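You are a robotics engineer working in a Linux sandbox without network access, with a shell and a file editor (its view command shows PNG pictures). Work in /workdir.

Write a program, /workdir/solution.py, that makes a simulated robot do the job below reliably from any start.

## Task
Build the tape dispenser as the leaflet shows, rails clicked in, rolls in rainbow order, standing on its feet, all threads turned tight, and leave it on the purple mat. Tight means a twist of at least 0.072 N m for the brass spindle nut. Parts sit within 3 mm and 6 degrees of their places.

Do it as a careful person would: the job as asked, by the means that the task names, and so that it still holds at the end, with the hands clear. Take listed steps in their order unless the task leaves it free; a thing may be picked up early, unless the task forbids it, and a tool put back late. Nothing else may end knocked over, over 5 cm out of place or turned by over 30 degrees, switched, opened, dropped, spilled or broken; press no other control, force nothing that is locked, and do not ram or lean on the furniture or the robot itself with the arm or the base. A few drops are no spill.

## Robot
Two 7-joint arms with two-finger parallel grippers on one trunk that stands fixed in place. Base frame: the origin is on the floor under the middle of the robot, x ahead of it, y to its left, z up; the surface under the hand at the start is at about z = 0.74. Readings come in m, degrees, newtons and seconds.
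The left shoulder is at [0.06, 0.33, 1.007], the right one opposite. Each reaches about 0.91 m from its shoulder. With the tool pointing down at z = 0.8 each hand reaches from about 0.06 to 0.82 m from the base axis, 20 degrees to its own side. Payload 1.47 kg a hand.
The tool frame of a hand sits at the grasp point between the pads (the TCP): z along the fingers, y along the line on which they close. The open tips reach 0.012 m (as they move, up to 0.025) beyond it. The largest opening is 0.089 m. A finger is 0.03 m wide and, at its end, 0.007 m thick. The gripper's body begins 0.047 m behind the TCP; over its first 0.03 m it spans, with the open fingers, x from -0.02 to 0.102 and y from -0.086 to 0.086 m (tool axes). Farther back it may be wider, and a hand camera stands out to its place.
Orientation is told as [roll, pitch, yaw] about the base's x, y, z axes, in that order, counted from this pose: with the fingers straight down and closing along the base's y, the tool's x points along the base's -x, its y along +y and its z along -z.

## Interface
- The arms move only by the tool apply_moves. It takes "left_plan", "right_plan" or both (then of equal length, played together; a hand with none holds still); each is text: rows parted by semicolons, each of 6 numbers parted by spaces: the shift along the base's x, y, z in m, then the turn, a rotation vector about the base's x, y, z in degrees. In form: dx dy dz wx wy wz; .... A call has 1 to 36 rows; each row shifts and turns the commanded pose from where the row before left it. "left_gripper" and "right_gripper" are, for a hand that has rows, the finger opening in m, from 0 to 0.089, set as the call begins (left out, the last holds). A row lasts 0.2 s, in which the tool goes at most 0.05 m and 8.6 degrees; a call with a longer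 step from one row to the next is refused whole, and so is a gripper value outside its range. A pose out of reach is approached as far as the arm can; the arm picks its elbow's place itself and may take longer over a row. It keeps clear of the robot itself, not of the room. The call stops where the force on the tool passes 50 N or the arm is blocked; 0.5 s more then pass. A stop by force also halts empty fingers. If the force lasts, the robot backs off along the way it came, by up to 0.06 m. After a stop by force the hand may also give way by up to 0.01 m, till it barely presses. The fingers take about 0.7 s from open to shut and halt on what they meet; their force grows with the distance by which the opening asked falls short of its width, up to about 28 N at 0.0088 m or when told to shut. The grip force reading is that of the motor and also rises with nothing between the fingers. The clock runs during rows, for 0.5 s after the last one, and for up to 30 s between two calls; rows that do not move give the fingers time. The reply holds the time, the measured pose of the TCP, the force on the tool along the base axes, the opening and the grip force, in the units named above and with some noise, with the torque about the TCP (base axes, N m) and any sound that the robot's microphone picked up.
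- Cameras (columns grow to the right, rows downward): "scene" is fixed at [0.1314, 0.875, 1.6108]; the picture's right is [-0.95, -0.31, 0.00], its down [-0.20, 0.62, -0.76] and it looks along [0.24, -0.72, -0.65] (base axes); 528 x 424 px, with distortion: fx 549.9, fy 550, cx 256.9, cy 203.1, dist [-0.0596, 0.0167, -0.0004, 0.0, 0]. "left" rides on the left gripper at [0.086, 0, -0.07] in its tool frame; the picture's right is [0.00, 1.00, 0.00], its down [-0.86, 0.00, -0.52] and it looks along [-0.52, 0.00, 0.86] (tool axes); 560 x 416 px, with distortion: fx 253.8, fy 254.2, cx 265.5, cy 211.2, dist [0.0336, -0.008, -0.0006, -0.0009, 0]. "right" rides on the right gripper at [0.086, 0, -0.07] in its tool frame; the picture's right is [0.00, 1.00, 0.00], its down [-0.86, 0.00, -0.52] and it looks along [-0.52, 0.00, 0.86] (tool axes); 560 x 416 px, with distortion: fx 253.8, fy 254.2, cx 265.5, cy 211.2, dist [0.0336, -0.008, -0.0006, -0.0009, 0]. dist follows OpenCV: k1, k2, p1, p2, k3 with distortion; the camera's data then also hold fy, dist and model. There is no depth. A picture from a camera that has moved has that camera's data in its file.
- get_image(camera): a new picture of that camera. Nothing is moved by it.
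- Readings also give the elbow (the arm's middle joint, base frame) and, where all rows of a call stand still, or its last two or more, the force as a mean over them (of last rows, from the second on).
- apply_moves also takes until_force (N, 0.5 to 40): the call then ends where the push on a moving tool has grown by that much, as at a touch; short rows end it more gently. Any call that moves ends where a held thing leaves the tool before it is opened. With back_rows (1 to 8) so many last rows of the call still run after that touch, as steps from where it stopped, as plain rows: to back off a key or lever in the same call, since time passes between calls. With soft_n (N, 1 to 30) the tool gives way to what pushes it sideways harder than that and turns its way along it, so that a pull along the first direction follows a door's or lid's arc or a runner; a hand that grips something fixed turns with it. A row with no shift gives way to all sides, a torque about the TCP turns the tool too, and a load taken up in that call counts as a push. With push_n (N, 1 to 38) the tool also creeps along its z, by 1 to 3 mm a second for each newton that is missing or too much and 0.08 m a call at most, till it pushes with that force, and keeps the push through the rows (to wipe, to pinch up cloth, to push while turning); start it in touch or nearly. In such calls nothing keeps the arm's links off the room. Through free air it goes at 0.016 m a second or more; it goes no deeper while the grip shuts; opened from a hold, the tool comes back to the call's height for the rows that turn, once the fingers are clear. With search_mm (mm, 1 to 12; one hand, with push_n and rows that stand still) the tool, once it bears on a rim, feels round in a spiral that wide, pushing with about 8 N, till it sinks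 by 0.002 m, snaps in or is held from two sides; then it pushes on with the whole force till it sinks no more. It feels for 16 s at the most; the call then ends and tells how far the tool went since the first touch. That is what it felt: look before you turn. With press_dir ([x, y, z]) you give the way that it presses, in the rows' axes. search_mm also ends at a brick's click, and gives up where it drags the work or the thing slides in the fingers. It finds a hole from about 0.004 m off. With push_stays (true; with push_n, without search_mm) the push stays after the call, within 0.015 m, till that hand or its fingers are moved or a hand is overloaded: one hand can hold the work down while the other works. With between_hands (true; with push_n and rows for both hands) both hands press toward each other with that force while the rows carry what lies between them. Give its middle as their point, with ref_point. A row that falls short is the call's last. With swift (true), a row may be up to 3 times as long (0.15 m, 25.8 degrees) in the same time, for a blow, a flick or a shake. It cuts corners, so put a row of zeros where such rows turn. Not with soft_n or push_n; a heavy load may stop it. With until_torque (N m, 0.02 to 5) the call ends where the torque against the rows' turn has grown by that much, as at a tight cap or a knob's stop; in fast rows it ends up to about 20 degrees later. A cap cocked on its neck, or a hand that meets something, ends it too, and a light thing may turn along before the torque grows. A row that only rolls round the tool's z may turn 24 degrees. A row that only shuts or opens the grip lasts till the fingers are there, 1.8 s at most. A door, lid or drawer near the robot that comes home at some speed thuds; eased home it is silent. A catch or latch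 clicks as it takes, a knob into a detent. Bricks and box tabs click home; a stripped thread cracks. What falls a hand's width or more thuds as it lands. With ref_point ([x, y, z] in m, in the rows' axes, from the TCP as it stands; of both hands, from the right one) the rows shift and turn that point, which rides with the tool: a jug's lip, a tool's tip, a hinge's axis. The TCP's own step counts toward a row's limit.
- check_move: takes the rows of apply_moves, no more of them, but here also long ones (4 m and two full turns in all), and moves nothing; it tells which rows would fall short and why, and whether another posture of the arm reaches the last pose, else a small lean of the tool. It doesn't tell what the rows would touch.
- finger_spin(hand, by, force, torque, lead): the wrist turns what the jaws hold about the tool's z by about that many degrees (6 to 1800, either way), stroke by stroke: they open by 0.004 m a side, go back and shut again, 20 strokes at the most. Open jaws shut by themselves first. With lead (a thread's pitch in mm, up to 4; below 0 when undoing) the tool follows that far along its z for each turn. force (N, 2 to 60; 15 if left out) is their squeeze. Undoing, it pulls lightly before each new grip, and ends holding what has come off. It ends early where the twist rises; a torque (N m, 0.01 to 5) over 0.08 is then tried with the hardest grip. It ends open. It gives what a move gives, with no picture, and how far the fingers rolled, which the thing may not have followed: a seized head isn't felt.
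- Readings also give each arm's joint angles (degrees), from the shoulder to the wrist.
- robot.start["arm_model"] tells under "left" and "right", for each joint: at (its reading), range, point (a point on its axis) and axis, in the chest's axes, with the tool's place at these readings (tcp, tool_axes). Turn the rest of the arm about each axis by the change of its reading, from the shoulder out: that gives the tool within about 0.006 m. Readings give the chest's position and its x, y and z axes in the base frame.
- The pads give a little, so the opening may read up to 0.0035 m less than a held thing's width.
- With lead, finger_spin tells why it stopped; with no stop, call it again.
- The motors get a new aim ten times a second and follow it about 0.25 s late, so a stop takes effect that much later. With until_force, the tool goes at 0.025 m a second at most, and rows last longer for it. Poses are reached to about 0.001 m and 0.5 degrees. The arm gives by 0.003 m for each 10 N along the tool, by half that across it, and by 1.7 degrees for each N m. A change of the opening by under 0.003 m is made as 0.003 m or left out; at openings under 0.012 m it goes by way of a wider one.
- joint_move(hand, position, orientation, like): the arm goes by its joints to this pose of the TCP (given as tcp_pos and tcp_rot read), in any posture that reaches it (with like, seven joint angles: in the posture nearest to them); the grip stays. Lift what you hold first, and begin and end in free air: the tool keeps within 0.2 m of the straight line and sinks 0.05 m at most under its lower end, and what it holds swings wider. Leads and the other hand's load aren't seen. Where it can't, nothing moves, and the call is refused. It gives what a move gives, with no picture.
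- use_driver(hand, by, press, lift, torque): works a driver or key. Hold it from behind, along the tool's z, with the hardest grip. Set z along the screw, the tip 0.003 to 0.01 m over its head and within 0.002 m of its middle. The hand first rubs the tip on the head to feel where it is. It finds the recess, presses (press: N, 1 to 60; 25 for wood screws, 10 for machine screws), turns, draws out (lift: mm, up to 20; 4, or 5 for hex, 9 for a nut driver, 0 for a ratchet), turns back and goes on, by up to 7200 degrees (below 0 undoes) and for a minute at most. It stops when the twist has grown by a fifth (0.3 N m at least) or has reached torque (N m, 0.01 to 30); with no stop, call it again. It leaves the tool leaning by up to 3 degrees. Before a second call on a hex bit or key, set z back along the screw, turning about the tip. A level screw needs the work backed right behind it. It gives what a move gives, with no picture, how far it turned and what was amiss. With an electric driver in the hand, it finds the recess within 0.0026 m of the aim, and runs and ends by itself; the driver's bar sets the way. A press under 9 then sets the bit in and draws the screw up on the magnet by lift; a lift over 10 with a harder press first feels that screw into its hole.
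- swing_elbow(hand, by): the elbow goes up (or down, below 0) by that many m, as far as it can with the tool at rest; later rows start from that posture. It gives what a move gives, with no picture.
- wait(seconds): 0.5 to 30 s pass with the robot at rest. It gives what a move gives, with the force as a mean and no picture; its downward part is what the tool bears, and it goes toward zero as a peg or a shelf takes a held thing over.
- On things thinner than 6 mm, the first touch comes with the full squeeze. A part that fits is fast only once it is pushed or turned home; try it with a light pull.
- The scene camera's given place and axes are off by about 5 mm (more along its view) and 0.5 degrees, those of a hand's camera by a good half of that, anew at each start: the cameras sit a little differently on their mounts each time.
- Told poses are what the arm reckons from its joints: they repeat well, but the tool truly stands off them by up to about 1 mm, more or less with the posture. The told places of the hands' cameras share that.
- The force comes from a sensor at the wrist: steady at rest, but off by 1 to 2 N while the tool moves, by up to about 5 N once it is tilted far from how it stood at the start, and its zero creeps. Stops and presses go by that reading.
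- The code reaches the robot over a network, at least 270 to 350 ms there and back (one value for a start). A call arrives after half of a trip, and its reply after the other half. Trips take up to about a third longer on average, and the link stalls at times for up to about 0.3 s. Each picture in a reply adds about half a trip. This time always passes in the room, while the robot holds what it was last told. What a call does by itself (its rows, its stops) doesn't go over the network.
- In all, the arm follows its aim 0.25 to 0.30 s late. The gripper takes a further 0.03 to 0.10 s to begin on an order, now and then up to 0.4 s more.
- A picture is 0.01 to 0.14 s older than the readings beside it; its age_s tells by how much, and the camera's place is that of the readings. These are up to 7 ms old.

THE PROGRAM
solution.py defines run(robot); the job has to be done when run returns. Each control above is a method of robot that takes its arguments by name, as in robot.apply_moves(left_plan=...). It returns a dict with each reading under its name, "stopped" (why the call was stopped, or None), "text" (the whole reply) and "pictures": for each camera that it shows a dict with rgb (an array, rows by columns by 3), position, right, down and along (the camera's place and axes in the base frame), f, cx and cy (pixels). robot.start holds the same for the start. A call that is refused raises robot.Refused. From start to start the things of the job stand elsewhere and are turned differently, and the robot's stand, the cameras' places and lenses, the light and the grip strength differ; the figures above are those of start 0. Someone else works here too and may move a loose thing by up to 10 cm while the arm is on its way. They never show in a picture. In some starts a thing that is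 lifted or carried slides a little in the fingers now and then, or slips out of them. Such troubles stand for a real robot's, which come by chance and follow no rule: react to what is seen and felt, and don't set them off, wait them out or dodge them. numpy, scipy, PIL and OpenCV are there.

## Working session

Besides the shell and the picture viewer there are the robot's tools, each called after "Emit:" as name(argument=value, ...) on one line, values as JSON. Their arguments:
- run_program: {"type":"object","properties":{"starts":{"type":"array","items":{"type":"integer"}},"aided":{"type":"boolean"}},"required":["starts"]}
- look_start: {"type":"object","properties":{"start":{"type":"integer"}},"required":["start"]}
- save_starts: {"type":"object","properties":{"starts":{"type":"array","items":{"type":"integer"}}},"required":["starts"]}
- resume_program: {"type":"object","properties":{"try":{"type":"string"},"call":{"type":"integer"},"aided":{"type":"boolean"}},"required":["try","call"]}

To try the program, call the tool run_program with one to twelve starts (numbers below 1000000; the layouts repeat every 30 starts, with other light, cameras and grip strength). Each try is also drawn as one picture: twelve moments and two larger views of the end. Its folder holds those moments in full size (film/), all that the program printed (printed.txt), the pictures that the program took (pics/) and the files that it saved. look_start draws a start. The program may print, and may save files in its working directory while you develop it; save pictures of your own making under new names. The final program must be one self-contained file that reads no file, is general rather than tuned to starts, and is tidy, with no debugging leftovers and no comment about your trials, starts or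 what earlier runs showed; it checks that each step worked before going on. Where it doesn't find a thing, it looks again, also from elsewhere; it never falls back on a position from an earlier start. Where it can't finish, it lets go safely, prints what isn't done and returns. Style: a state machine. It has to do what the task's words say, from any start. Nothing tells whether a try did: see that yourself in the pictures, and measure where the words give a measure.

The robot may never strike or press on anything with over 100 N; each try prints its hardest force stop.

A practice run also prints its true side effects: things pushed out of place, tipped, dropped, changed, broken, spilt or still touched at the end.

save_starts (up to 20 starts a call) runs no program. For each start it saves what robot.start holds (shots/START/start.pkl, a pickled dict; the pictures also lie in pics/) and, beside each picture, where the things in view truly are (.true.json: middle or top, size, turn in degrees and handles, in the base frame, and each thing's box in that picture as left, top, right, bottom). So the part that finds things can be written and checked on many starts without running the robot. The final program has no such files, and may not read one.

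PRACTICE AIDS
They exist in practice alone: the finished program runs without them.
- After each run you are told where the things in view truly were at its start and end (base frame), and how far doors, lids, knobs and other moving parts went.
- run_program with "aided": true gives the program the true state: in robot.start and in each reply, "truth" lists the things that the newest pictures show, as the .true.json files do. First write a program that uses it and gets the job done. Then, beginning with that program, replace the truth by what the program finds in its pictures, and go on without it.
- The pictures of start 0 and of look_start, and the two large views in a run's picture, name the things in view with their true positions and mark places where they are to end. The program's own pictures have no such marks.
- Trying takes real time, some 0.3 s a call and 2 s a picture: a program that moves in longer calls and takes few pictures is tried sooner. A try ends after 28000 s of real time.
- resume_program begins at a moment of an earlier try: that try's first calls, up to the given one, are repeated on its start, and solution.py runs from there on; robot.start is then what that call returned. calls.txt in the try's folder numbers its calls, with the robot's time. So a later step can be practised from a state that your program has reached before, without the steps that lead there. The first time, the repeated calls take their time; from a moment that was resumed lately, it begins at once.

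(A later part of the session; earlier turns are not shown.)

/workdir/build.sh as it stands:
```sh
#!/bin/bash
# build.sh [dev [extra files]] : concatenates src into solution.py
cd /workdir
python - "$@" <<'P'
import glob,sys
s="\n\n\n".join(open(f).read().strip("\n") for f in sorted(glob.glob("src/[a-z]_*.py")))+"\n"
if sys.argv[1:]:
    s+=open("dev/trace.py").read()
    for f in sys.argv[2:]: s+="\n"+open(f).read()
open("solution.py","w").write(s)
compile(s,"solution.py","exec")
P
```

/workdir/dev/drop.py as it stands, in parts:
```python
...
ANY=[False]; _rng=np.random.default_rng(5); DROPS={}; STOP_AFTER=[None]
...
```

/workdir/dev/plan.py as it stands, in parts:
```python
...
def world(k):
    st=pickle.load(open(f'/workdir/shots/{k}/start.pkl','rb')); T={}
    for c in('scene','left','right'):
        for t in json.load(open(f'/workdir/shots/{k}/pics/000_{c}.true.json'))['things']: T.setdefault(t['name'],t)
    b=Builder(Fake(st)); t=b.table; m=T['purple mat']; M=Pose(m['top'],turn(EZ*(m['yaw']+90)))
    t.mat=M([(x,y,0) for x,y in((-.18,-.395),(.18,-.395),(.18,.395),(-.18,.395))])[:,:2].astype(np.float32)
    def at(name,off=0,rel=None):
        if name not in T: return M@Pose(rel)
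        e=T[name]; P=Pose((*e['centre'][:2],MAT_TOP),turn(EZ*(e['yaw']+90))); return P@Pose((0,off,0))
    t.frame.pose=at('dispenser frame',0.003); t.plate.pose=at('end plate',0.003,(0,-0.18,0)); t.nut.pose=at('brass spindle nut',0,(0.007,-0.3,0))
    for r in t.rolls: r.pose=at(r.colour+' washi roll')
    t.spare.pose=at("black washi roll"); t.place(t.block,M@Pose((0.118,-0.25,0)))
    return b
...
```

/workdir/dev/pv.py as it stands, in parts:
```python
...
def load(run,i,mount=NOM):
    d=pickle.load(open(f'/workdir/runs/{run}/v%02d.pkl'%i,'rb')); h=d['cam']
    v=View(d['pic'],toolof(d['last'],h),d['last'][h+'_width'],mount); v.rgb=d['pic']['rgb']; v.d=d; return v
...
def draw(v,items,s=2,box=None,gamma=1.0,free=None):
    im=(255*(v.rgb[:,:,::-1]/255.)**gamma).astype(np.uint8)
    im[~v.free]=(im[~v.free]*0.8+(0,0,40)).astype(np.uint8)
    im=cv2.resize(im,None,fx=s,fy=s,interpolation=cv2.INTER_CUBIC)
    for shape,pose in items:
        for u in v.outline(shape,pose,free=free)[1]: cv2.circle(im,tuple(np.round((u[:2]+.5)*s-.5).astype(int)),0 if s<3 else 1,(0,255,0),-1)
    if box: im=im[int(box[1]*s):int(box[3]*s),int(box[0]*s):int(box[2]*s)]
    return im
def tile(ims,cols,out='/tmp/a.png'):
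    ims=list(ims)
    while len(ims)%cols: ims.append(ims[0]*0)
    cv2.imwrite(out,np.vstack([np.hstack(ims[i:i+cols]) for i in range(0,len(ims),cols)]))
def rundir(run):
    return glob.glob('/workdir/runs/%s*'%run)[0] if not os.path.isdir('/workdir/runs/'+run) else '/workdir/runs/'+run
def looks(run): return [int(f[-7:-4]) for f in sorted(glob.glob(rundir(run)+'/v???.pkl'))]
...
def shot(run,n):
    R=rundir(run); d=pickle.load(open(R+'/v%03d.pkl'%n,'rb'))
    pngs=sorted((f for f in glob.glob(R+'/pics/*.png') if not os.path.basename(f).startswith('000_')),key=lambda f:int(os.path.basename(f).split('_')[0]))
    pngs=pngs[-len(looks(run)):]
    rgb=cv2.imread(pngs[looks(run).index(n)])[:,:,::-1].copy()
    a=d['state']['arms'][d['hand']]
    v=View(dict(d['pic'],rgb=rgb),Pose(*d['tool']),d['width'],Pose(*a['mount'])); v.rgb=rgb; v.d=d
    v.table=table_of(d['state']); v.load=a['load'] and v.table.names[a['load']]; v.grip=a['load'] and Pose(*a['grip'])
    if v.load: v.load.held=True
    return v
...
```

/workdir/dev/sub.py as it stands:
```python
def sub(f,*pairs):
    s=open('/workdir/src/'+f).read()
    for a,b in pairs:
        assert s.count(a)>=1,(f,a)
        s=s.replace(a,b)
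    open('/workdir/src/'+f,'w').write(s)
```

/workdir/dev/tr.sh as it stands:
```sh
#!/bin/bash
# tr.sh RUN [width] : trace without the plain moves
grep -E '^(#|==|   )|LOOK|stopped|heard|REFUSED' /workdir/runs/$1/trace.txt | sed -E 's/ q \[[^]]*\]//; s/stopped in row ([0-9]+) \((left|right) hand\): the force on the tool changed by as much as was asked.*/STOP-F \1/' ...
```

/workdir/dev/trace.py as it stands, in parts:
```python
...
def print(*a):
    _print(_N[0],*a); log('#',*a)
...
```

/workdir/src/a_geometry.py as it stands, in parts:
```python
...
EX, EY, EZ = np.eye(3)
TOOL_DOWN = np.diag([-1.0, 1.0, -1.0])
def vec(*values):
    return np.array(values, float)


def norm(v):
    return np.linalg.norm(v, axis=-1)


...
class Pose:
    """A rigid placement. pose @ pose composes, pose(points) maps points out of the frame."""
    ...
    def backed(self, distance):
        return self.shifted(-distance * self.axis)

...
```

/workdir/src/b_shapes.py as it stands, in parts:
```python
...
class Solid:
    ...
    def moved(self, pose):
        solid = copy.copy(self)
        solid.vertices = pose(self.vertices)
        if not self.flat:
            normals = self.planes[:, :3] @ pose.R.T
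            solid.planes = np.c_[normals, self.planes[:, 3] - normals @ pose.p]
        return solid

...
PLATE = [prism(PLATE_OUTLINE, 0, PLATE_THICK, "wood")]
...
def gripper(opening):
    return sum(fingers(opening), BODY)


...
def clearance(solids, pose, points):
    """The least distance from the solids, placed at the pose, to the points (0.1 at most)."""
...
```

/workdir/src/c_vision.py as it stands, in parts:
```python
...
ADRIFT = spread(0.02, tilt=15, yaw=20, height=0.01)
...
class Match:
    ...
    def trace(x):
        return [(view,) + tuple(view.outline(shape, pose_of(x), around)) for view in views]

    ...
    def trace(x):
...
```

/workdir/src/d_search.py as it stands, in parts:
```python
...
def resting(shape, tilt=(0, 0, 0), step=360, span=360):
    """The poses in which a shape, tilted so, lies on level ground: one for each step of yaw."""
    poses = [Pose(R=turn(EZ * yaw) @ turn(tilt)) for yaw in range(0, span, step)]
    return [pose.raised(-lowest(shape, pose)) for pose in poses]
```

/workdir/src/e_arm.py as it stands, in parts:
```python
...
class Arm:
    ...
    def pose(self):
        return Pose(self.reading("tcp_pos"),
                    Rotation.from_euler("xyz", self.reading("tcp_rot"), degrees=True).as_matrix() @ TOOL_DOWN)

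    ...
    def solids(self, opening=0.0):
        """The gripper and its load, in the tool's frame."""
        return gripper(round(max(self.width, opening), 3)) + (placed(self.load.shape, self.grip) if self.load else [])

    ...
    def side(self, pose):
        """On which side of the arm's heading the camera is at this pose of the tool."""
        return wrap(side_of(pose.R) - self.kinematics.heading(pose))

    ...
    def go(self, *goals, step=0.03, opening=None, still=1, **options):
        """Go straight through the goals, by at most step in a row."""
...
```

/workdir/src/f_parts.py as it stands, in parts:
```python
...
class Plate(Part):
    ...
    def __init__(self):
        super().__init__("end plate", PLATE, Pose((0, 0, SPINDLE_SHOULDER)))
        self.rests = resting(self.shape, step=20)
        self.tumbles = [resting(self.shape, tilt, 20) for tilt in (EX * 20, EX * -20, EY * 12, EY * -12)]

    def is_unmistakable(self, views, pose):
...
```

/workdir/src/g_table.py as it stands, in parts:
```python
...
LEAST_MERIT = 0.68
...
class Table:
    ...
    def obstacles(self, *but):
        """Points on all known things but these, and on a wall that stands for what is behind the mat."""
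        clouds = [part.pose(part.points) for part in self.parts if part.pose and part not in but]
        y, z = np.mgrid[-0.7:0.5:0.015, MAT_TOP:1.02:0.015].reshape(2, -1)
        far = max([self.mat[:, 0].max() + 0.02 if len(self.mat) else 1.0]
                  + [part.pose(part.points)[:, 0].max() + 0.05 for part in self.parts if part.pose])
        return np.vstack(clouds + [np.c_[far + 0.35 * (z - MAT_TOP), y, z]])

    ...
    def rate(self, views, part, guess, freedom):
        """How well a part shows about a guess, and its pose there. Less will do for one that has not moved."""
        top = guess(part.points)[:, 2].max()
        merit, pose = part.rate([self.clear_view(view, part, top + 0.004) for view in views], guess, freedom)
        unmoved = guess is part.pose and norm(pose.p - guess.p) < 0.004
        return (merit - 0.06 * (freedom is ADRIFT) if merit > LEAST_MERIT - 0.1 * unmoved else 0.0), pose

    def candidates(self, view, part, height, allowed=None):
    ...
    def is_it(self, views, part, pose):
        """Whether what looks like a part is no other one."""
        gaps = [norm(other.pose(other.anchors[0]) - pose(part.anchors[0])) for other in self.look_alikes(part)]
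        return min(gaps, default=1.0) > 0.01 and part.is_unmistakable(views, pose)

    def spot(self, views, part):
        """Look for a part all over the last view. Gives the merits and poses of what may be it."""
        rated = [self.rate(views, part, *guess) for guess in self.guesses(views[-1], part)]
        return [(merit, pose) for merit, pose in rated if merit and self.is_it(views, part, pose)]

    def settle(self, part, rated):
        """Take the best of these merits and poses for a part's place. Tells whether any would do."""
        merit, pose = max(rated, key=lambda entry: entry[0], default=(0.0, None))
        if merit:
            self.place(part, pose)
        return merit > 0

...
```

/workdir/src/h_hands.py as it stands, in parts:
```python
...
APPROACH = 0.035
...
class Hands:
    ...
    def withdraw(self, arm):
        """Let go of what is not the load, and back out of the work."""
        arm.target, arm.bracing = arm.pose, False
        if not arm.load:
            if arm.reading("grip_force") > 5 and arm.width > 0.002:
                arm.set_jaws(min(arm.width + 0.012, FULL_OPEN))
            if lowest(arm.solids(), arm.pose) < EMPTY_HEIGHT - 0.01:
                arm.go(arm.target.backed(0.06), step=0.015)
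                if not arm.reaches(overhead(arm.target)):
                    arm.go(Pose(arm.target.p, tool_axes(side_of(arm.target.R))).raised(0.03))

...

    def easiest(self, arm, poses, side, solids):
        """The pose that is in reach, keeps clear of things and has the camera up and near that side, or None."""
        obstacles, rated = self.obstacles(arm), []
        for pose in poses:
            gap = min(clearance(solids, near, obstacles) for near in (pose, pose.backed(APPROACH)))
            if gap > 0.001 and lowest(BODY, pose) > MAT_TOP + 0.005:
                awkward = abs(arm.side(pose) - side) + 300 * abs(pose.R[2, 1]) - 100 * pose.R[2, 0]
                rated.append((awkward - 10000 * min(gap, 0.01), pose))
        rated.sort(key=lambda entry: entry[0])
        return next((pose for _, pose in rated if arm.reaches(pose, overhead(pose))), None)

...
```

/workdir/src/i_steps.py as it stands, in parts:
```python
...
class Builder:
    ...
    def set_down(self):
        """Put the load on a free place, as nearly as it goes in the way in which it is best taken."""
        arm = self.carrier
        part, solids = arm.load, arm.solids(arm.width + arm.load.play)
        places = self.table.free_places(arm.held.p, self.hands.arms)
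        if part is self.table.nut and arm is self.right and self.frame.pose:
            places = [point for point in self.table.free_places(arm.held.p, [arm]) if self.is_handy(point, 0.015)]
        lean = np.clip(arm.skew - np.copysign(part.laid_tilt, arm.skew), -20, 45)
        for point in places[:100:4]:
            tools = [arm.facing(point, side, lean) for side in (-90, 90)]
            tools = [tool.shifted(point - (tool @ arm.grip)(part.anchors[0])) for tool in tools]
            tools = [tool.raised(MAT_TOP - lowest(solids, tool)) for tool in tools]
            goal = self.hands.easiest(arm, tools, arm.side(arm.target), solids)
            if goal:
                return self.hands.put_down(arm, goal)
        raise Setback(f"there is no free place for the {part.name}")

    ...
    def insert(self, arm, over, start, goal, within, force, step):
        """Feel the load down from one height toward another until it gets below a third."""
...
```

```bash
cd /workdir && dev/tr.sh 030_start35 125 | grep -E 'settle nut|gauge|^# [DS]|SET_DOWN|MOVE_FRAME|settle frame F' | sed -E 's/settle nut //; s/ +/ /g' | awk '/DROP|Setback|==/{print; n=0; next} {n++; if(n<=3) print}' | cut -c1-120; dev/tr.sh 030_start35 160 | grep -B5 'frame is not where' | grep -v LOOK
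```

```text
 True 0.94 raw 0.94 moved [-0.1 -1.5 0. ] err [-0.1 -0.2 0. ] tilt 0/0.0
 True 0.93 raw 0.93 moved [-0.1 -0.2 0. ] err [ 0. -0. 0.] tilt 0/0.0
# DROP nut 0.88 [ 0.4479 -0.0651 0.9103]
# Setback: the nut slipped out of the fingers.
 True 0.76 0.63 [ 0.4355 -0.176 0.7529] err [1.5 1.1 2.4] tilt 90/15.5
 True 0.00 0.83 0.83 raw 0.63 moved [-1.6 -3. 9.9] err [ 0.5 -0.5 -0.7] tilt 90/90.0
 True 0.83 0.64 0.63 raw 0.89 moved [ 5.6 12.9 0.2] err [ 0.1 -0.4 -0.8] tilt 90/91.5
== SET_DOWN after call 258 t520 cpu 4
 True 0.84 0.88 [ 0.3631 -0.1782 0.7502] err [ 1.5 -1.2 1.9] tilt 0/11.9
 settle frame False 0.00 raw 0.43 
# Setback: the frame is not where it was.
 True 0.90 0.96 0.90 raw 0.96 moved [ 3.3 -1.8 1.8] err [-0.5 -0. 0. ] tilt 0/0.0
 True 0.88 0.94 0.88 raw 0.94 moved [-0.3 0.1 0. ] err [-0.2 -0.1 0. ] tilt 0/0.0
# DROP nut 0.95 [ 0.4522 -0.0356 0.9091]
# Setback: the nut slipped out of the fingers.
 False 
 True 0.70 0.83 [ 0.4518 -0.0392 0.8786] err [-0.1 0.6 5.5] tilt 0/5.5
# Setback: there is no way to take hold of the nut.
 True 0.87 0.77 [ 0.4529 -0.038 0.884 ] err [-1. -0. 0.] tilt 0/0.0
 True 0.65 0.68 raw 0.71 moved [ 3.7 0.1 10.8] err [ 2.3 -0.6 -3.7] tilt 0/90.0
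== SET_DOWN after call 305 t634 cpu 13
 True 0.89 0.83 0.76 [ 0.3763 -0.1712 0.752 ] err [-0.4 0.2 0. ] tilt 0/0.0
 True 0.89 0.94 0.89 raw 0.95 moved [0.3 0.1 0. ] err [-0.7 0. 0. ] tilt 0/0.0
 True 0.89 0.95 0.89 raw 0.95 moved [-0. 0. 0.] err [-0.7 -0. 0. ] tilt 0/0.0
# DROP nut 1.00 [ 0.4545 -0.038 0.909 ]
# Setback: the nut slipped out of the fingers.
 True 0.70 0.71 [ 0.4543 -0.0389 0.8861] err [-1. 0.3 -2. ] tilt 0/6.1
 True 0.79 0.83 0.79 raw 0.85 moved [-0.2 -0.4 -2.1] err [-0.2 0.3 0. ] tilt 0/0.0
== SET_DOWN after call 343 t729 cpu 18
 True 0.94 0.89 0.78 [ 0.3814 -0.1792 0.752 ] err [0.6 0.2 0. ] tilt 0/0.0
 True 0.89 0.95 0.89 raw 0.95 moved [0.4 0. 0. ] err [0.1 0.2 0. ] tilt 0/0.0
 True 0.88 0.94 0.87 raw 0.94 moved [ 0. -0.1 0. ] err [0.1 0.3 0. ] tilt 0/0.0
# DROP nut 1.30 [ 0.4425 -0.0393 0.9096]
# Setback: the nut slipped out of the fingers.
 True 0.65 [ 0.4418 -0.0433 0.8786] err [1.1 1.5 9.7] tilt 32/16.8
# Setback: there is no way to take hold of the nut.
 True 0.69 0.68 [ 0.4475 -0.0432 0.884 ] err [-2.6 1.2 4. ] tilt 32/0.0
 True 0.00 0.71 raw 0.60 moved [ 2. -0.8 14.6] err [ 1.7 -0.5 -1.7] tilt 32/105.0
 True 0.58 raw 0.64 moved [-1.8 0.4 2.4] err [ 3.4 -1.2 -3.8] tilt 32/106.8
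# Setback: the nut slipped out of the fingers.
 True 0.70 0.81 0.77 [ 0.4609 -0.0538 0.884 ] err [-1. -0.2 0. ] tilt 0/0.0
 True 0.58 raw 0.64 moved [-0.6 -0.2 0.1] err [-0.4 -0.1 -0.1] tilt 0/0.4
== SET_DOWN after call 396 t859 cpu 24
 True 0.92 0.86 0.72 [ 0.3792 -0.1813 0.752 ] err [-0.3 0.3 0. ] tilt 0/0.0
 True 0.89 0.96 0.89 raw 0.95 moved [ 0.6 -0.4 0. ] err [0.1 0.7 0. ] tilt 0/0.0
 True 0.88 0.95 0.88 raw 0.94 moved [-0.1 0.1 0. ] err [0.2 0.6 0. ] tilt 0/0.0
# DROP nut 1.60 [ 0.4426 -0.0315 0.9092]
# Setback: the nut slipped out of the fingers.
 False 
 True 0.75 0.74 0.71 [ 0.4445 -0.0288 0.8933] err [-0.3 0.1 -5.8] tilt 27/20.4
 True 0.82 0.79 0.79 raw 0.88 moved [-0.5 -0.8 -3.8] err [-0.2 0.3 -1.7] tilt 27/26.6
== SET_DOWN after call 437 t958 cpu 29
 True 0.92 0.86 0.77 [ 0.3803 -0.1805 0.752 ] err [-0.4 -0.5 0. ] tilt 0/0.0
 True 0.88 0.94 0.88 raw 0.94 moved [ 0.2 -0.2 0. ] err [-0.6 -0.3 0. ] tilt 0/0.0
 True 0.88 0.94 0.88 raw 0.94 moved [ 0.1 -0.2 0. ] err [-0.7 -0.1 0. ] tilt 0/0.0
# DROP nut 2.00 [ 0.4354 -0.0411 0.9092]
# Setback: the nut slipped out of the fingers.
 True 0.80 0.71 [ 0.4358 -0.0674 0.8923] err [1.2 1.5 2.5] tilt 90/95.7
 True 0.76 0.78 0.78 raw 0.82 moved [-1.5 15.4 2.5] err [ 0.5 -0.1 -0.7] tilt 90/90.0
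 True 0.71 0.74 0.74 raw 0.77 moved [ 0. -0. 0.] err [ 0.5 -0. -0.7] tilt 90/90.0
== SET_DOWN after call 480 t1065 cpu 33
 True 0.90 0.93 0.70 [ 0.373 -0.1708 0.7479] err [ 3.2 -0.7 4.4] tilt 0/14.6
 settle frame False 0.00 raw 0.42 
# Setback: the frame is not where it was.
 True 0.88 0.91 0.88 raw 0.94 moved [ 5. -1. 4.1] err [-0.1 -0.2 0. ] tilt 0/0.0
 True 0.87 0.92 0.87 raw 0.93 moved [-0.2 -0.1 0. ] err [ 0.1 -0.1 0. ] tilt 0/0.0
 True 0.86 0.91 0.86 raw 0.92 moved [-0.3 -0.1 0. ] err [ 0.4 -0. 0. ] tilt 0/0.0
# DROP nut 0.83 [ 0.4378 -0.0356 0.9341]
# Setback: the nut slipped out of the fingers.
 True 0.70 0.71 0.70 [ 0.4608 -0.0594 0.8848] err [ 1.4 0.7 -1.6] tilt 178/14.4
 True 0.83 0.88 0.82 raw 0.89 moved [ 3.2 0.2 13.2] err [-0.1 0.1 -1. ] tilt 178/180.0
 True 0.64 0.70 0.69 raw 0.70 moved [ 0.4 -0.2 0. ] err [-0.4 0.3 -1. ] tilt 178/180.0
== SET_DOWN after call 530 t1190 cpu 42
 True 0.94 0.95 0.89 [ 0.3776 -0.1708 0.7628] err [ 0.6 -0.4 -0.7] tilt 90/90.0
 True 0.84 0.90 0.83 raw 0.90 moved [-6.5 12.1 0. ] err [ 0.5 -0.2 -0.7] tilt 90/90.0
 True 0.85 0.90 0.84 raw 0.91 moved [-0.2 -0.2 0. ] err [ 0.5 -0.1 -0.7] tilt 90/90.0
== SET_DOWN after call 546 t1228 cpu 44
 True 0.94 0.87 0.77 [ 0.3657 -0.1596 0.752 ] err [ 0.2 -0.4 0. ] tilt 0/0.0
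 True 0.86 0.91 0.86 raw 0.92 moved [ 0. -0.1 0. ] err [ 0.2 -0.2 0. ] tilt 0/0.0
 True 0.86 0.91 0.85 raw 0.92 moved [-0.2 -0.1 0. ] err [ 0.4 -0.1 0. ] tilt 0/0.0
# DROP nut 0.70 [ 0.4296 -0.0571 0.914 ]
# Setback: the nut slipped out of the fingers.
 True 0.71 0.83 0.80 [ 0.4309 -0.0571 0.8903] err [-2.4 -1. -6.3] tilt 0/3.3
 True 0.83 0.89 0.83 raw 0.89 moved [-2.1 -0.7 -6.3] err [ 0.1 -0.2 0. ] tilt 0/0.0
 True 0.81 0.86 0.81 raw 0.87 moved [-0. 0.2 0. ] err [ 0.1 -0.4 0. ] tilt 0/0.0
== SET_DOWN after call 585 t1324 cpu 49
 True 0.90 0.94 0.70 [ 0.3672 -0.1692 0.7488] err [2.3 0.1 3.4] tilt 0/11.8
 True 0.90 0.96 0.90 raw 0.96 moved [ 4.1 -0.3 3.2] err [-0.3 0.5 0. ] tilt 0/0.0
 True 0.89 0.94 0.88 raw 0.95 moved [-0.3 0. 0. ] err [0. 0.4 0. ] tilt 0/0.0
   settle nut True 0.84 0.88  [ 0.3631 -0.1782  0.7502] err [ 1.5 -1.2  1.9] tilt 0/11.9
== BRACE after call 264 t534 cpu 5
   settle frame False 0.00 raw 0.43  
   LOSE frame
# Setback: the frame is not where it was.
--
   settle nut True 0.90 0.93 0.70  [ 0.373  -0.1708  0.7479] err [ 3.2 -0.7  4.4] tilt 0/14.6
== BRACE after call 486 t1079 cpu 34
   settle frame False 0.00 raw 0.42  
   LOSE frame
# Setback: the frame is not where it was.
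```

```bash
cd /workdir && cat > /tmp/x9.py <<'E'
exec(open('/workdir/dev/pv.py').read())
run='030_start35'; L=looks(run); ns=[n for n in L if 258<n<275 or 484<n<490]; print(ns)
ims=[]
for n in ns:
    v=shot(run,n); f=v.table.frame
    if v.d['hand']=='left' and f.pose:
        ims.append(draw(v,[(f.firm,f.pose)],s=1)); print(n,f.pose.p,f.pose.yaw,[(t['centre'],t['yaw']+90) for t in v.d['truth'] if t['name']=='end plate'])
tile(ims[:3],3)
E
python /tmp/x9.py; dev/tr.sh 030_start35 170 | grep -E 'settle frame|BRACE|DROP' | sed -n 1,12p;  sed -n '/^24[0-2] /p' runs/030_start35/trace.txt | sed -E 's/ q \[[^]]*\]//' | cut -c1-170
```

```text
[264, 267, 270, 272, 274, 486, 489]
267 [ 0.4396 -0.0385  0.752 ] -2.4729535326022622 [([0.436, -0.039, 0.878], -10.0)]
272 [ 0.4373 -0.0354  0.752 ] -10.371615499960471 [([0.436, -0.039, 0.878], -10.0)]
274 [ 0.4377 -0.0358  0.752 ] -9.99043405962906 [([0.436, -0.039, 0.878], -10.0)]
489 [ 0.4348 -0.0367  0.752 ] -12.52558401344331 [([0.431, -0.032, 0.878], -27.0)]
== BRACE after call 219 t425 cpu 1
   settle frame True 0.89 raw 0.89 moved [ 0.5 -0.2  0. ] err [-0.9  0.3 -0.5] tilt 0/0.0 yaw -3.0/-3.0
   settle frame True 0.94 raw 0.94 moved [-0.4  0.8  0. ] err [-0.5 -0.5 -0.5] tilt 0/0.0 yaw -3.0/-2.5
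# DROP nut 0.88 [ 0.4479 -0.0651  0.9103]
== BRACE after call 264 t534 cpu 5
   settle frame False 0.00 raw 0.43  
   settle frame True 0.93 0.94  [ 0.4373 -0.0354  0.752 ] err [ 0.3  0.3 -0.5] tilt 0/0.0 yaw -10.0/-10.4
== BRACE after call 270 t550 cpu 8
   settle frame True 0.92 raw 0.92 moved [ 0.4 -0.4  0. ] err [-0.2  0.7 -0.5] tilt 0/0.0 yaw -10.0/-10.0
   settle frame True 0.87 raw 0.87 moved [-0.1  0.5  0. ] err [-0.   0.3 -0.5] tilt 0/0.0 yaw -10.0/-9.8
# DROP nut 0.95 [ 0.4522 -0.0356  0.9091]
== BRACE after call 311 t650 cpu 14
240 t474 apply r 4 {'right_gripper': 0.0} [0.4482, -0.0652, 0.943] [-0.1, 0.1, -8.5] F [0.9, 0.1, 0.9] T [-0.03, 0.13, 0.01] w 0.0 16.8  
241 t476 apply l 4 {'left_gripper': 0.0887} [0.4395, -0.042, 0.8412] [0.5, -67.0, -93.5] F [-3.0, 2.0, 2.6] T [0.28, -0.17, 0.48] w 0.0884 0.0  
242 t478 apply l 5 {} [0.4425, 0.013, 0.8649] [0.7, -67.0, -93.4] F [-2.7, 1.9, 2.8] T [0.31, -0.16, 0.44] w 0.0884 0.2  
```

View /tmp/a.png

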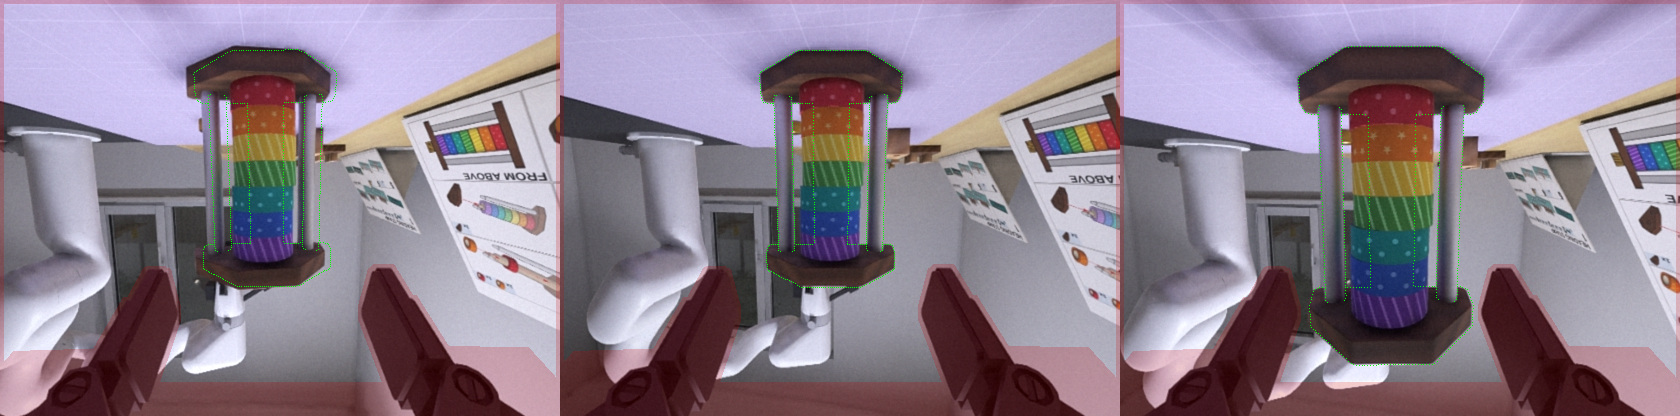

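```bash
cd /workdir && cat > /tmp/x10.py <<'E'
exec(open('/workdir/dev/pv.py').read())
run='030_start35'; last=None
for n in looks(run):
    d=pickle.load(open(rundir(run)+'/v%03d.pkl'%n,'rb'))
    T=[(t['centre'][:2],t['yaw']+90) for t in d['truth'] if t['name']=='dispenser frame']
    if T and (last is None or abs(T[0][1]-last[1][1])>1 or norm(np.subtract(T[0][0],last[1][0]))>0.0015): print(last and last[0],'->',n,d['hand'],T)
    if T: last=(n,T[0])
E
python /tmp/x10.py; sed -n '/^24[3-9] /p;/^25[0-9] /p' runs/030_start35/trace.txt | sed -E 's/ q \[[^]]*\]//' | cut -c1-150
```

```text
None -> 222 left [([0.439, -0.042], -3.0)]
254 -> 264 right [([0.437, -0.038], -10.0)]
476 -> 486 right [([0.431, -0.032], -27.0)]
609 -> 670 left [([0.433, -0.036], 149.0)]
243 t483 apply l 19 {} [0.3309, 0.4626, 1.0006] [0.3, -0.1, -180.0] F [-0.5, -0.1, 0.0] T [0.03, -0.07, 0.01] w 0.0884 0.1  
244 t489 apply r 25 {'right_gripper': 0.089} [0.4638, -0.0739, 1.0207] [0.2, 16.7, -179.8] F [1.1, 0.0, 1.2] T [-0.03, 0.22, 0.0] w 0.0889 0.2  
245 LOOK right None 
246 t495 apply r 23 {'right_gripper': 0.036} [0.436, -0.1576, 0.94] [-13.5, -7.7, -28.1] F [0.8, 0.1, 1.2] T [0.01, 0.12, -0.03] w 0.0356 0.1  
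247 LOOK right None 
248 t504 apply r 36 {'right_gripper': 0.036} [0.4221, -0.2092, 0.9368] [-0.1, -45.1, 68.5] F [1.3, 0.0, 0.6] T [-0.07, 0.17, 0.14] w 0.0356 0.0  
249 t505 apply r 1 {'right_gripper': 0.036} [0.4222, -0.2091, 0.9369] [-0.2, -45.1, 68.6] F [1.2, -0.1, 0.7] T [-0.07, 0.17, 0.14] w 0.0356 0.0  
250 LOOK right None 
251 t509 apply r 9 {'right_gripper': 0.036} [0.4365, -0.1734, 0.9362] [0.1, -1.5, 68.6] F [0.6, -0.1, 1.0] T [0.0, 0.09, 0.01] w 0.0356 0.0  
252 LOOK right None 
253 t512 apply r 6 {} [0.4372, -0.1725, 0.8192] [-0.1, -0.3, 69.9] F [0.9, -0.2, 1.2] T [0.0, 0.13, 0.0] w 0.0356 0.2  
254 LOOK right None 
255 t514 apply r 1 {} [0.4372, -0.1724, 0.8193] [-0.1, -0.3, 71.2] F [1.0, -0.3, 1.2] T [0.03, 0.15, 0.01] w 0.0356 0.0  
256 t516 apply r 7 {'until_force': 8} [0.4374, -0.1722, 0.7835] [-0.1, -0.3, 71.2] F [0.8, -0.1, 0.4] T [0.0, 0.12, 0.0] w 0.0356 0.1  
257 t518 apply r 4 {'right_gripper': 0.0} [0.4371, -0.1722, 0.7833] [-0.1, -0.3, 71.2] F [0.6, 0.0, 0.7] T [-0.03, 0.11, 0.01] w 0.0221 27.6  
258 t520 apply r 2 {} [0.4369, -0.1723, 0.7935] [-0.1, -0.2, 71.2] F [0.9, -0.3, 0.2] T [0.04, 0.14, 0.0] w 0.0221 28.0  
259 t523 apply r 13 {} [0.3629, -0.174, 0.7977] [0.4, 45.1, 114.8] F [0.6, -0.6, 1.4] T [0.19, 0.15, -0.03] w 0.0221 27.8  
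```

```bash
cd /workdir && sed -n '/^259 /p;/^26[0-3] /p;/^48[0-5] /p' runs/030_start35/trace.txt | cut -c1-215; cat > /tmp/x11.py <<'E'
exec(open('/workdir/dev/pv.py').read())
import re
run='030_start35'; v=shot(run,254); t=v.table; pts=t.frame.pose(t.frame.points)
for l in open(rundir(run)+'/trace.txt'):
    m=re.match(r'(259|26[0-3]) t\d+ \w+ r .*?\} (\[.*?\]) (\[.*?\]).* w ([\d.]+)',l)
    if m:
        P=Pose(eval(m.group(2)),Rotation.from_euler('xyz',eval(m.group(3)),degrees=True).as_matrix()@TOOL_DOWN)
        print(m.group(1),['%.3f'%clearance([s],P,pts) for s in gripper(round(float(m.group(4)),3))])
E
python /tmp/x11.py; ls runs/030_start35/film | head -20
```

```text
259 t523 apply r 13 {} [0.3629, -0.174, 0.7977] [0.4, 45.1, 114.8] F [0.6, -0.6, 1.4] T [0.19, 0.15, -0.03] w 0.0221 27.8 q [-10, 23, 61, 139, -60, 76, 160]  
260 t526 apply r 12 {'until_force': 4} [0.3637, -0.1735, 0.7803] [0.4, 45.1, 114.8] F [0.6, -0.5, 2.0] T [0.2, 0.16, -0.03] w 0.0221 28.0 q [-7, 26, 58, 138, -63, 76, 163] stopped in row 12 (right hand): the force o
261 t528 apply r 4 {'right_gripper': 0.0361} [0.3637, -0.1736, 0.7803] [0.4, 45.1, 114.8] F [0.7, -0.5, 1.8] T [0.19, 0.17, -0.05] w 0.0359 0.0 q [-7, 26, 58, 138, -63, 76, 163]  
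262 t530 apply r 5 {} [0.3462, -0.1352, 0.823] [0.3, 45.1, 114.8] F [0.6, -0.2, 1.4] T [0.14, 0.14, -0.05] w 0.0359 0.1 q [-5, 22, 63, 135, -54, 81, 160]  
263 t534 apply r 15 {'right_gripper': 0.089} [0.3623, -0.2075, 1.0197] [-0.1, 16.7, 179.9] F [0.8, -0.3, 1.3] T [0.04, 0.19, 0.01] w 0.0889 0.0 q [20, -43, 5, 149, -4, 59, 26]  
480 t1065 apply r 2 {} [0.4368, -0.0598, 0.9306] [0.1, 0.1, 99.9] F [1.2, 0.2, 1.0] T [-0.02, 0.16, 0.01] w 0.02 27.2 q [76, 2, -41, 122, 1, 57, 115]  
481 t1068 apply r 13 {} [0.3734, -0.1636, 0.8028] [0.0, 45.0, 115.3] F [0.8, 0.0, 1.3] T [0.14, 0.17, -0.08] w 0.02 28.0 q [82, 14, -32, 140, -40, 57, 145]  
482 t1072 apply r 12 {'until_force': 4} [0.3735, -0.1634, 0.7839] [0.0, 45.0, 115.2] F [1.0, -0.2, 2.1] T [0.19, 0.21, -0.1] w 0.02 27.9 q [81, 17, -31, 139, -40, 54, 146] stopped in row 12 (right hand): the force o
483 t1074 apply r 4 {'right_gripper': 0.034} [0.3735, -0.1636, 0.7839] [0.0, 45.0, 115.2] F [0.9, -0.7, 1.9] T [0.23, 0.18, -0.07] w 0.0341 0.0 q [81, 17, -31, 139, -40, 54, 146]  
484 t1075 apply r 5 {} [0.3559, -0.1243, 0.826] [0.0, 45.0, 115.2] F [1.2, -0.3, 1.7] T [0.17, 0.2, -0.11] w 0.0341 0.1 q [84, 13, -28, 135, -36, 64, 144]  
485 t1079 apply r 15 {'right_gripper': 0.089} [0.3922, -0.1874, 1.02] [0.3, 16.9, -179.9] F [0.9, -0.4, 1.5] T [0.05, 0.2, 0.01] w 0.0889 0.0 q [83, -49, -41, 141, -45, 74, 61]  
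259 ['0.019', '0.055', '0.045', '0.019', '0.069', '0.068', '0.058', '0.082', '0.084', '0.084', '0.020', '0.066']
260 ['0.018', '0.054', '0.044', '0.015', '0.065', '0.063', '0.057', '0.081', '0.083', '0.083', '0.020', '0.064']
261 ['0.018', '0.054', '0.044', '0.015', '0.063', '0.061', '0.054', '0.088', '0.090', '0.090', '0.019', '0.058']
262 ['0.018', '0.054', '0.044', '0.051', '0.052', '0.050', '0.047', '0.087', '0.089', '0.089', '-0.002', '0.069']
263 ['0.100', '0.100', '0.100', '0.100', '0.100', '0.100', '0.100', '0.100', '0.100', '0.100', '0.100', '0.100']
00_425s.png
01_472s.png
02_564s.png
03_627s.png
04_697s.png
05_775s.png
06_909s.png
07_1010s.png
08_1125s.png
09_1251s.png
10_1461s.png
11_1602s.png
```

```bash
cd /workdir && cat > /tmp/s5.py <<'E'
import sys; sys.path.insert(0,'/workdir/dev')
from sub import sub
sub('h_hands.py',
('''                arm.go(arm.target.backed(0.06), step=0.015)
''','''                ways = [arm.target.backed(distance) for distance in (0.06, APPROACH)]
                arm.go(max(ways, key=lambda pose: clearance(arm.solids(), pose, self.table.obstacles())), step=0.015)
'''),
('def easiest(self, arm, poses, side, solids):','def easiest(self, arm, poses, side, solids, least_gap=0.001):'),
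('if gap > 0.001 and lowest','if gap > least_gap and lowest'))
sub('i_steps.py',('arm.side(arm.target), solids)','arm.side(arm.target), solids, 0.01)'))
sub('g_table.py',
('''        """How well a part shows about a guess, and its pose there. Less will do for one that has not moved."""
''','''        """How well a part shows about a guess, and its pose there.

        Less will do for one that has not moved. A slanting pose counts less, above all with nothing to lean on.
        """
'''),
('''        return (merit - 0.06 * (freedom is ADRIFT) if merit > LEAST_MERIT - 0.1 * unmoved else 0.0), pose
''','''        if merit < LEAST_MERIT - 0.1 * unmoved:
            return 0.0, pose
        if freedom is ADRIFT:
            merit -= 0.06 if clearance(part.shape, pose, self.obstacles(part)) < 0.01 else 0.15
        return merit, pose
'''))
E
python /tmp/s5.py; cat > dev/d4.py <<'E'
def plan(rng):
    ANY[0]=True
    DROPS['frame']=[rng.uniform(0.2,0.9)]
    DROPS['end plate']=[rng.uniform(0.55,0.85),rng.uniform(0.85,1.3),rng.uniform(1.3,2.0)]
    STOP_AFTER[0]='end plate'
E
cat > dev/d5.py <<'E'
MOST_VISITS=25
def plan(rng):
    DROPS['end plate']=[0.7,0.8,0.9,1.0,1.3,1.6,1.85,2.0]
    STOP_AFTER[0]='end plate'
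E
grep -n -B1 -A3 'purple roll is on' runs/028_start35/trace.txt | cut -c1-100;  grep -n -A3 'purple roll is on' runs/028_start37/trace.txt | cut -c1-100
```

```text
318-   settle purple roll True 0.95 raw 0.95 moved [-0.  -0.4 -0. ] err [-0.6  0.2 -0.5] tilt 0/0.6
319:# The purple roll is on.
320-   settle frame True 0.87 raw 0.87 moved [ 0.2 -0.3  0. ] err [-0.7  0.2 -0.5] tilt 0/0.0 yaw -3
321-== FETCH after call 195 t382 cpu 18
322-196 t387 apply l 18 {} [0.3302, 0.462, 0.9991] [-0.2, 0.0, 179.7] F [-0.3, -0.2, 0.3] T [0.03, -
438:# The purple roll is on.
439-   settle frame True 0.83 raw 0.83 moved [-0.  -0.2  0. ] err [ 0.3  0.5 -0.5] tilt 0/0.0 yaw -2
440-== FETCH after call 272 t576 cpu 34
441-273 t580 apply r 9 {'right_gripper': 0.07} [0.4711, -0.2856, 0.9345] [-0.1, -0.1, 178.8] F [-0.1
```

```bash
cd /workdir && python dev/mkstate.py 028_start35 195 && ./build.sh dev dev/_state.py dev/drop.py dev/d5.py
```

```text
fetch
```

Emit:
resume_program(try="028_start35", call=195, aided=true)

```text
start 35: the program ran to its end; ended at 1439 s after 434 calls; force stops 0; side effects: none; picture: runs/031_start35/film.png
truly, at the start (base frame, m): purple mat top [0.394, -0.038, 0.752], turned -93.0 degrees; dispenser frame middle [0.438, -0.043, 0.822], turned -93.0 degrees; red washi roll middle [0.405, 0.097, 0.759], turned 87.0 degrees; orange washi roll middle [0.497, 0.232, 0.759], turned 87.0 degrees; yellow washi roll middle [0.412, 0.237, 0.759], turned 87.0 degrees; green washi roll middle [0.49, 0.093, 0.759], turned 87.0 degrees; teal washi roll middle [0.494, 0.162, 0.759], turned 87.0 degrees; blue washi roll middle [0.416, 0.306, 0.759], turned 87.0 degrees; purple washi roll middle [0.5, 0.302, 0.759], turned 87.0 degrees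; end plate middle [0.379, -0.22, 0.758], turned -93.0 degrees; tape rail middle [0.497, -0.265, 0.819], turned 87.0 degrees; tape rail middle [0.495, -0.321, 0.819], turned 87.0 degrees; brass spindle nut middle [0.384, -0.338, 0.759], turned 87.0 degrees; purple project board middle [0.394, -0.038, 0.764], turned -93.0 degrees; black washi roll middle [0.409, 0.167, 0.759], turned 87.0 degrees; dispenser leaflet middle [0.75, -0.052, 0.873], turned -100.0 degrees
truly, at the end (base frame, m): purple mat top [0.394, -0.038, 0.752], turned -93.0 degrees; dispenser frame middle [0.368, -0.153, 0.822], turned -127.0 degrees; red washi roll middle [0.371, -0.15, 0.771], turned 38.0 degrees; orange washi roll middle [0.371, -0.151, 0.786], turned 13.0 degrees; yellow washi roll middle [0.37, -0.151, 0.801], turned 20.0 degrees; green washi roll middle [0.37, -0.151, 0.816], turned 39.0 degrees; teal washi roll middle [0.37, -0.151, 0.831], turned 17.0 degrees; blue washi roll middle [0.37, -0.151, 0.846], turned 18.0 degrees; purple washi roll middle [0.37, -0.15, 0.861], turned -74.0 degrees; end plate middle [0.56, -0.043, 0.779], turned 160.0 degrees; tape rail middle [0.387, -0.182, 0.819], turned 82.0 degrees; tape rail middle [0.335, -0.142, 0.819], turned 102.0 degrees; brass spindle nut middle [0.384, -0.338, 0.759], turned 87.0 degrees; letter b peg middle [0.528, -0.613, 0.764], turned -180.0 degrees; letter e peg middle [0.57, -0.592, 0.764], turned 0.0 degrees; black washi roll middle [0.409, 0.167, 0.759], turned 87.0 degrees
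195 The first rail is on.
195 The second rail is on.
195 The red roll is on.
195 The orange roll is on.
195 The yellow roll is on.
195 The green roll is on.
195 The teal roll is on.
195 The blue roll is on.
195 The purple roll is on.
205 DROP end plate 0.70 [ 0.3902 -0.0913  0.9004]
208 Setback: the end plate slipped out of the fingers.
236 DROP end plate 0.80 [0.4386 0.0262 0.9101]
239 Setback: the end plate slipped out of the fingers.
252 DROP end plate 0.90 [0.5142 0.0125 0.9103]
255 Setback: the end plate slipped out of the fingers.
280 DROP end plate 1.00 [ 0.3977 -0.0081  0.9091]
283 Setback: the end plate slipped out of the fingers.
441 Setback: there is no way to take hold of the end plate.
452 Setback: there is no way to take hold of the end plate.
462 Setback: the end plate is not where it was.
487 Setback: the end plate is not where it was.
508 Setback: there is no way to take hold of the end plate.
531 Setback: there is no way to take hold of the end plate.
545 Setback: there is no way to take hold of the end plate.
556 Setback: the end plate is not where it was.
602 Setback: there is no way to take hold of the end plate.
628 Setback: the end plate is not where it was.
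629 Not done: fit the end plate, fit the nut, see the dispenser stand on its feet.
```

```bash
cd /workdir; dev/tr.sh 031_start35 140 | grep -E 'settle end|gauge|^# [DS]|SET_DOWN|MOVE_FRAME|settle frame F' | sed -E 's/settle end plate //; s/ +/ /g' | head -48| cut -c1-130
```

```text
 True 0.96 raw 0.96 moved [0.1 0.5 0. ] err [0.2 0.4 0. ] tilt 0/0.0 yaw -3.0/-2.8
 True 0.95 raw 0.95 moved [-0.6 -0.1 0. ] err [0.7 0.6 0. ] tilt 0/0.0 yaw -3.0/-2.8
# DROP end plate 0.70 [ 0.3902 -0.0913 0.9004]
# Setback: the end plate slipped out of the fingers.
 True 0.81 0.90 0.90 [ 0.3904 -0.0895 0.7623] err [-0.2 0.3 -2.9] tilt 13/20.0 yaw -2.0/-2.3
== MOVE_FRAME after call 210 t411 cpu 4
 settle frame False 
 True 0.76 0.95 0.82 raw 0.91 moved [ 0.2 -1.9 -10.3] err [-0.4 0.3 0. ] tilt 0/0.0 yaw -4.0/-3.7
 True 0.80 0.95 0.95 raw 0.95 moved [0.2 0. 0. ] err [-0.6 0.3 0. ] tilt 0/0.0 yaw -4.0/-3.7
 True 0.80 0.95 0.95 raw 0.95 moved [-0.3 0.1 0. ] err [-0.3 0.2 0. ] tilt 0/0.0 yaw -4.0/-3.8
# DROP end plate 0.80 [0.4386 0.0262 0.9101]
# Setback: the end plate slipped out of the fingers.
 True 0.94 0.94 0.79 [ 0.2564 -0.0957 0.752 ] err [ 0.8 -0. 0. ] tilt 180/0.0 yaw 203.0/-157.1
 True 0.75 0.90 0.90 raw 0.90 moved [1.1 0.4 0. ] err [-0.3 -0.4 0. ] tilt 180/0.0 yaw 203.0/-156.8
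 True 0.76 0.91 0.91 raw 0.91 moved [-0.1 -0.1 0. ] err [-0.2 -0.3 0. ] tilt 180/0.0 yaw 203.0/-157.1
# DROP end plate 0.90 [0.5142 0.0125 0.9103]
# Setback: the end plate slipped out of the fingers.
 True 0.94 0.94 0.90 [ 0.5207 -0.0637 0.752 ] err [0.1 0.7 0. ] tilt 0/0.0 yaw 176.0/175.9
== MOVE_FRAME after call 257 t519 cpu 18
 True 0.80 0.95 0.95 raw 0.95 moved [-0.1 0.4 0. ] err [0.2 0.3 0. ] tilt 0/0.0 yaw 176.0/176.0
 True 0.81 0.96 0.95 raw 0.96 moved [-0.1 -0.4 0. ] err [0.4 0.7 0. ] tilt 0/0.0 yaw 176.0/176.1
# DROP end plate 1.00 [ 0.3977 -0.0081 0.9091]
# Setback: the end plate slipped out of the fingers.
 False 
 False 
 False 
 True 0.89 0.86 [0.3589 0.019 0.7622] err [153.1 -50.9 10.9] tilt 90/12.0 yaw 68.0/-39.3
== MOVE_FRAME after call 293 t609 cpu 30
 False 
 False 
 False 
 True 0.56 0.99 0.56 [ 0.3803 -0.1622 0.7622] err [133.5 128.8 10.9] tilt 90/12.0 yaw 68.0/-38.0
== MOVE_FRAME after call 311 t651 cpu 36
 settle frame False 
 False 
 settle frame False 
 False 
 settle frame False 
 False 
 False 
 False 
 False 
 False 
 True 0.76 0.81 [ 0.4738 -0.0543 0.7622] err [38.8 26.5 10.9] tilt 90/12.0 yaw 63.0/-16.0
== MOVE_FRAME after call 339 t719 cpu 48
 settle frame False 
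 False 
 False 
```

```bash
cd /workdir && cat > /tmp/s6.py <<'E'
import sys; sys.path.insert(0,'/workdir/dev')
from sub import sub
sub('f_parts.py',
('''        self.tumbles = [resting(self.shape, tilt, 20) for tilt in (EX * 20, EX * -20, EY * 12, EY * -12)]
''','''        tilts = [EX * angle for angle in (20, -20, 55, -55, 90, -90)] + [EY * 12, EY * -12, vec(-61.4, 65.8, 0)]
        self.tumbles = [resting(self.shape, tilt, 20) for tilt in tilts]
'''))
sub('g_table.py',('min(gaps, default=1.0) > 0.01 and','min(gaps, default=1.0) > max(0.01, 0.8 * part.width) and'))
E
python /tmp/s6.py; cat > /tmp/x12.py <<'E'
exec(open('/workdir/dev/pv.py').read())
run='031_start35'; ims=[]
P=Plate(); r=P.tumbles[-1][0]; z=r(PLATE[0].vertices)[:,2]; print(np.sort(z)[:14])
for n in [n for n in looks(run) if n>283][:34]:
    v=shot(run,n); t=v.table; p=t.plate; p.pose=None; p.held=False
    T=[x for x in v.d['truth'] if x['name']=='end plate']
    t0=time.time(); ok=t.settle(p,r:=t.spot([v],p))
    if T or ok: print(n,t.frame.pose is not None,'%.1fs'%(time.time()-t0),T and (T[0]['centre'],T[0]['yaw']), ok and ('%.2f'%max(m for m,_ in r),p.pose(EY*-0.003+EZ*0.006),round(p.pose.tilt)))
    if T and len(ims)<3: ims.append(draw(v,[(p.shape,p.pose)] if ok else [],s=1))
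tile(ims,3)
E
python /tmp/x12.py
```

```text
[0.     0.     0.     0.     0.     0.     0.0001 0.0001 0.0002 0.0002 0.0004 0.0004 0.0005 0.0005]
287 True 4.7s ([0.511, -0.035, 0.779], -22.0) ('0.94', array([ 0.5116, -0.0352,  0.779 ]), 90)
289 True 3.6s ([0.511, -0.035, 0.779], -22.0) ('0.83', array([ 0.5113, -0.0355,  0.779 ]), 90)
291 True 2.0s ([0.511, -0.035, 0.779], -22.0) ('0.73', array([ 0.5119, -0.0355,  0.779 ]), 90)
293 True 2.4s ([0.511, -0.035, 0.779], -22.0) ('0.69', array([ 0.5112, -0.0353,  0.779 ]), 90)
295 True 3.9s ([0.511, -0.035, 0.779], -22.0) ('0.70', array([ 0.5119, -0.0352,  0.779 ]), 90)
305 False 1.7s ([0.511, -0.035, 0.779], -22.0) False
307 True 1.5s ([0.511, -0.035, 0.779], -22.0) False
309 True 2.1s ([0.511, -0.035, 0.779], -22.0) ('0.74', array([ 0.5114, -0.0353,  0.779 ]), 90)
311 True 2.0s ([0.511, -0.035, 0.779], -22.0) ('0.75', array([ 0.5111, -0.0356,  0.779 ]), 90)
313 True 2.4s ([0.511, -0.035, 0.779], -22.0) False
323 False 1.4s ([0.513, -0.031, 0.779], -27.0) ('0.91', array([ 0.513 , -0.0317,  0.779 ]), 90)
325 False 2.2s ([0.513, -0.031, 0.779], -27.0) ('0.75', array([ 0.5129, -0.0314,  0.779 ]), 90)
327 False 1.4s ([0.513, -0.031, 0.779], -27.0) ('0.72', array([ 0.5134, -0.0312,  0.779 ]), 90)
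329 False 1.5s ([0.513, -0.031, 0.779], -27.0) ('0.71', array([ 0.4699, -0.0723,  0.779 ]), 90)
331 True 1.7s ([0.513, -0.031, 0.779], -27.0) ('0.84', array([ 0.513 , -0.0315,  0.779 ]), 90)
333 True 3.9s ([0.513, -0.031, 0.779], -27.0) ('0.60', array([ 0.212 , -0.1095,  0.7765]), 62)
336 True 1.1s ([0.513, -0.031, 0.779], -27.0) False
339 True 2.1s ([0.513, -0.031, 0.779], -27.0) False
341 True 3.0s ([0.513, -0.031, 0.779], -27.0) ('0.70', array([ 0.5131, -0.0313,  0.779 ]), 90)
351 False 3.1s ([0.513, -0.031, 0.779], -27.0) ('1.00', array([ 0.5134, -0.031 ,  0.779 ]), 90)
353 False 1.6s ([0.513, -0.031, 0.779], -27.0) ('0.60', array([0.2076, 0.0464, 0.7674]), 98)
356 True 2.2s ([0.513, -0.031, 0.779], -27.0) ('0.78', array([ 0.5138, -0.032 ,  0.779 ]), 90)
358 True 2.2s ([0.513, -0.031, 0.779], -27.0) False
360 True 4.1s ([0.513, -0.031, 0.779], -27.0) ('0.93', array([ 0.5131, -0.0318,  0.779 ]), 90)
362 True 2.4s ([0.513, -0.031, 0.779], -27.0) False
365 True 1.4s ([0.513, -0.031, 0.779], -27.0) False
367 True 2.9s ([0.513, -0.031, 0.779], -27.0) False
377 False 2.5s ([0.559, -0.044, 0.779], 161.0) ('0.73', array([ 0.5595, -0.0439,  0.779 ]), 90)
379 True 4.1s ([0.559, -0.044, 0.779], 161.0) False
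381 True 2.2s ([0.559, -0.044, 0.779], 161.0) ('0.73', array([ 0.56  , -0.0438,  0.779 ]), 90)
383 True 2.6s ([0.559, -0.044, 0.779], 161.0) ('0.70', array([ 0.56  , -0.0437,  0.779 ]), 90)
385 True 1.6s ([0.559, -0.044, 0.779], 161.0) ('0.75', array([ 0.5595, -0.0442,  0.779 ]), 90)
387 True 3.0s ([0.559, -0.044, 0.779], 161.0) ('0.68', array([0.2136, 0.0061, 0.7748]), 60)
390 True 2.0s ([0.559, -0.044, 0.779], 161.0) False
```

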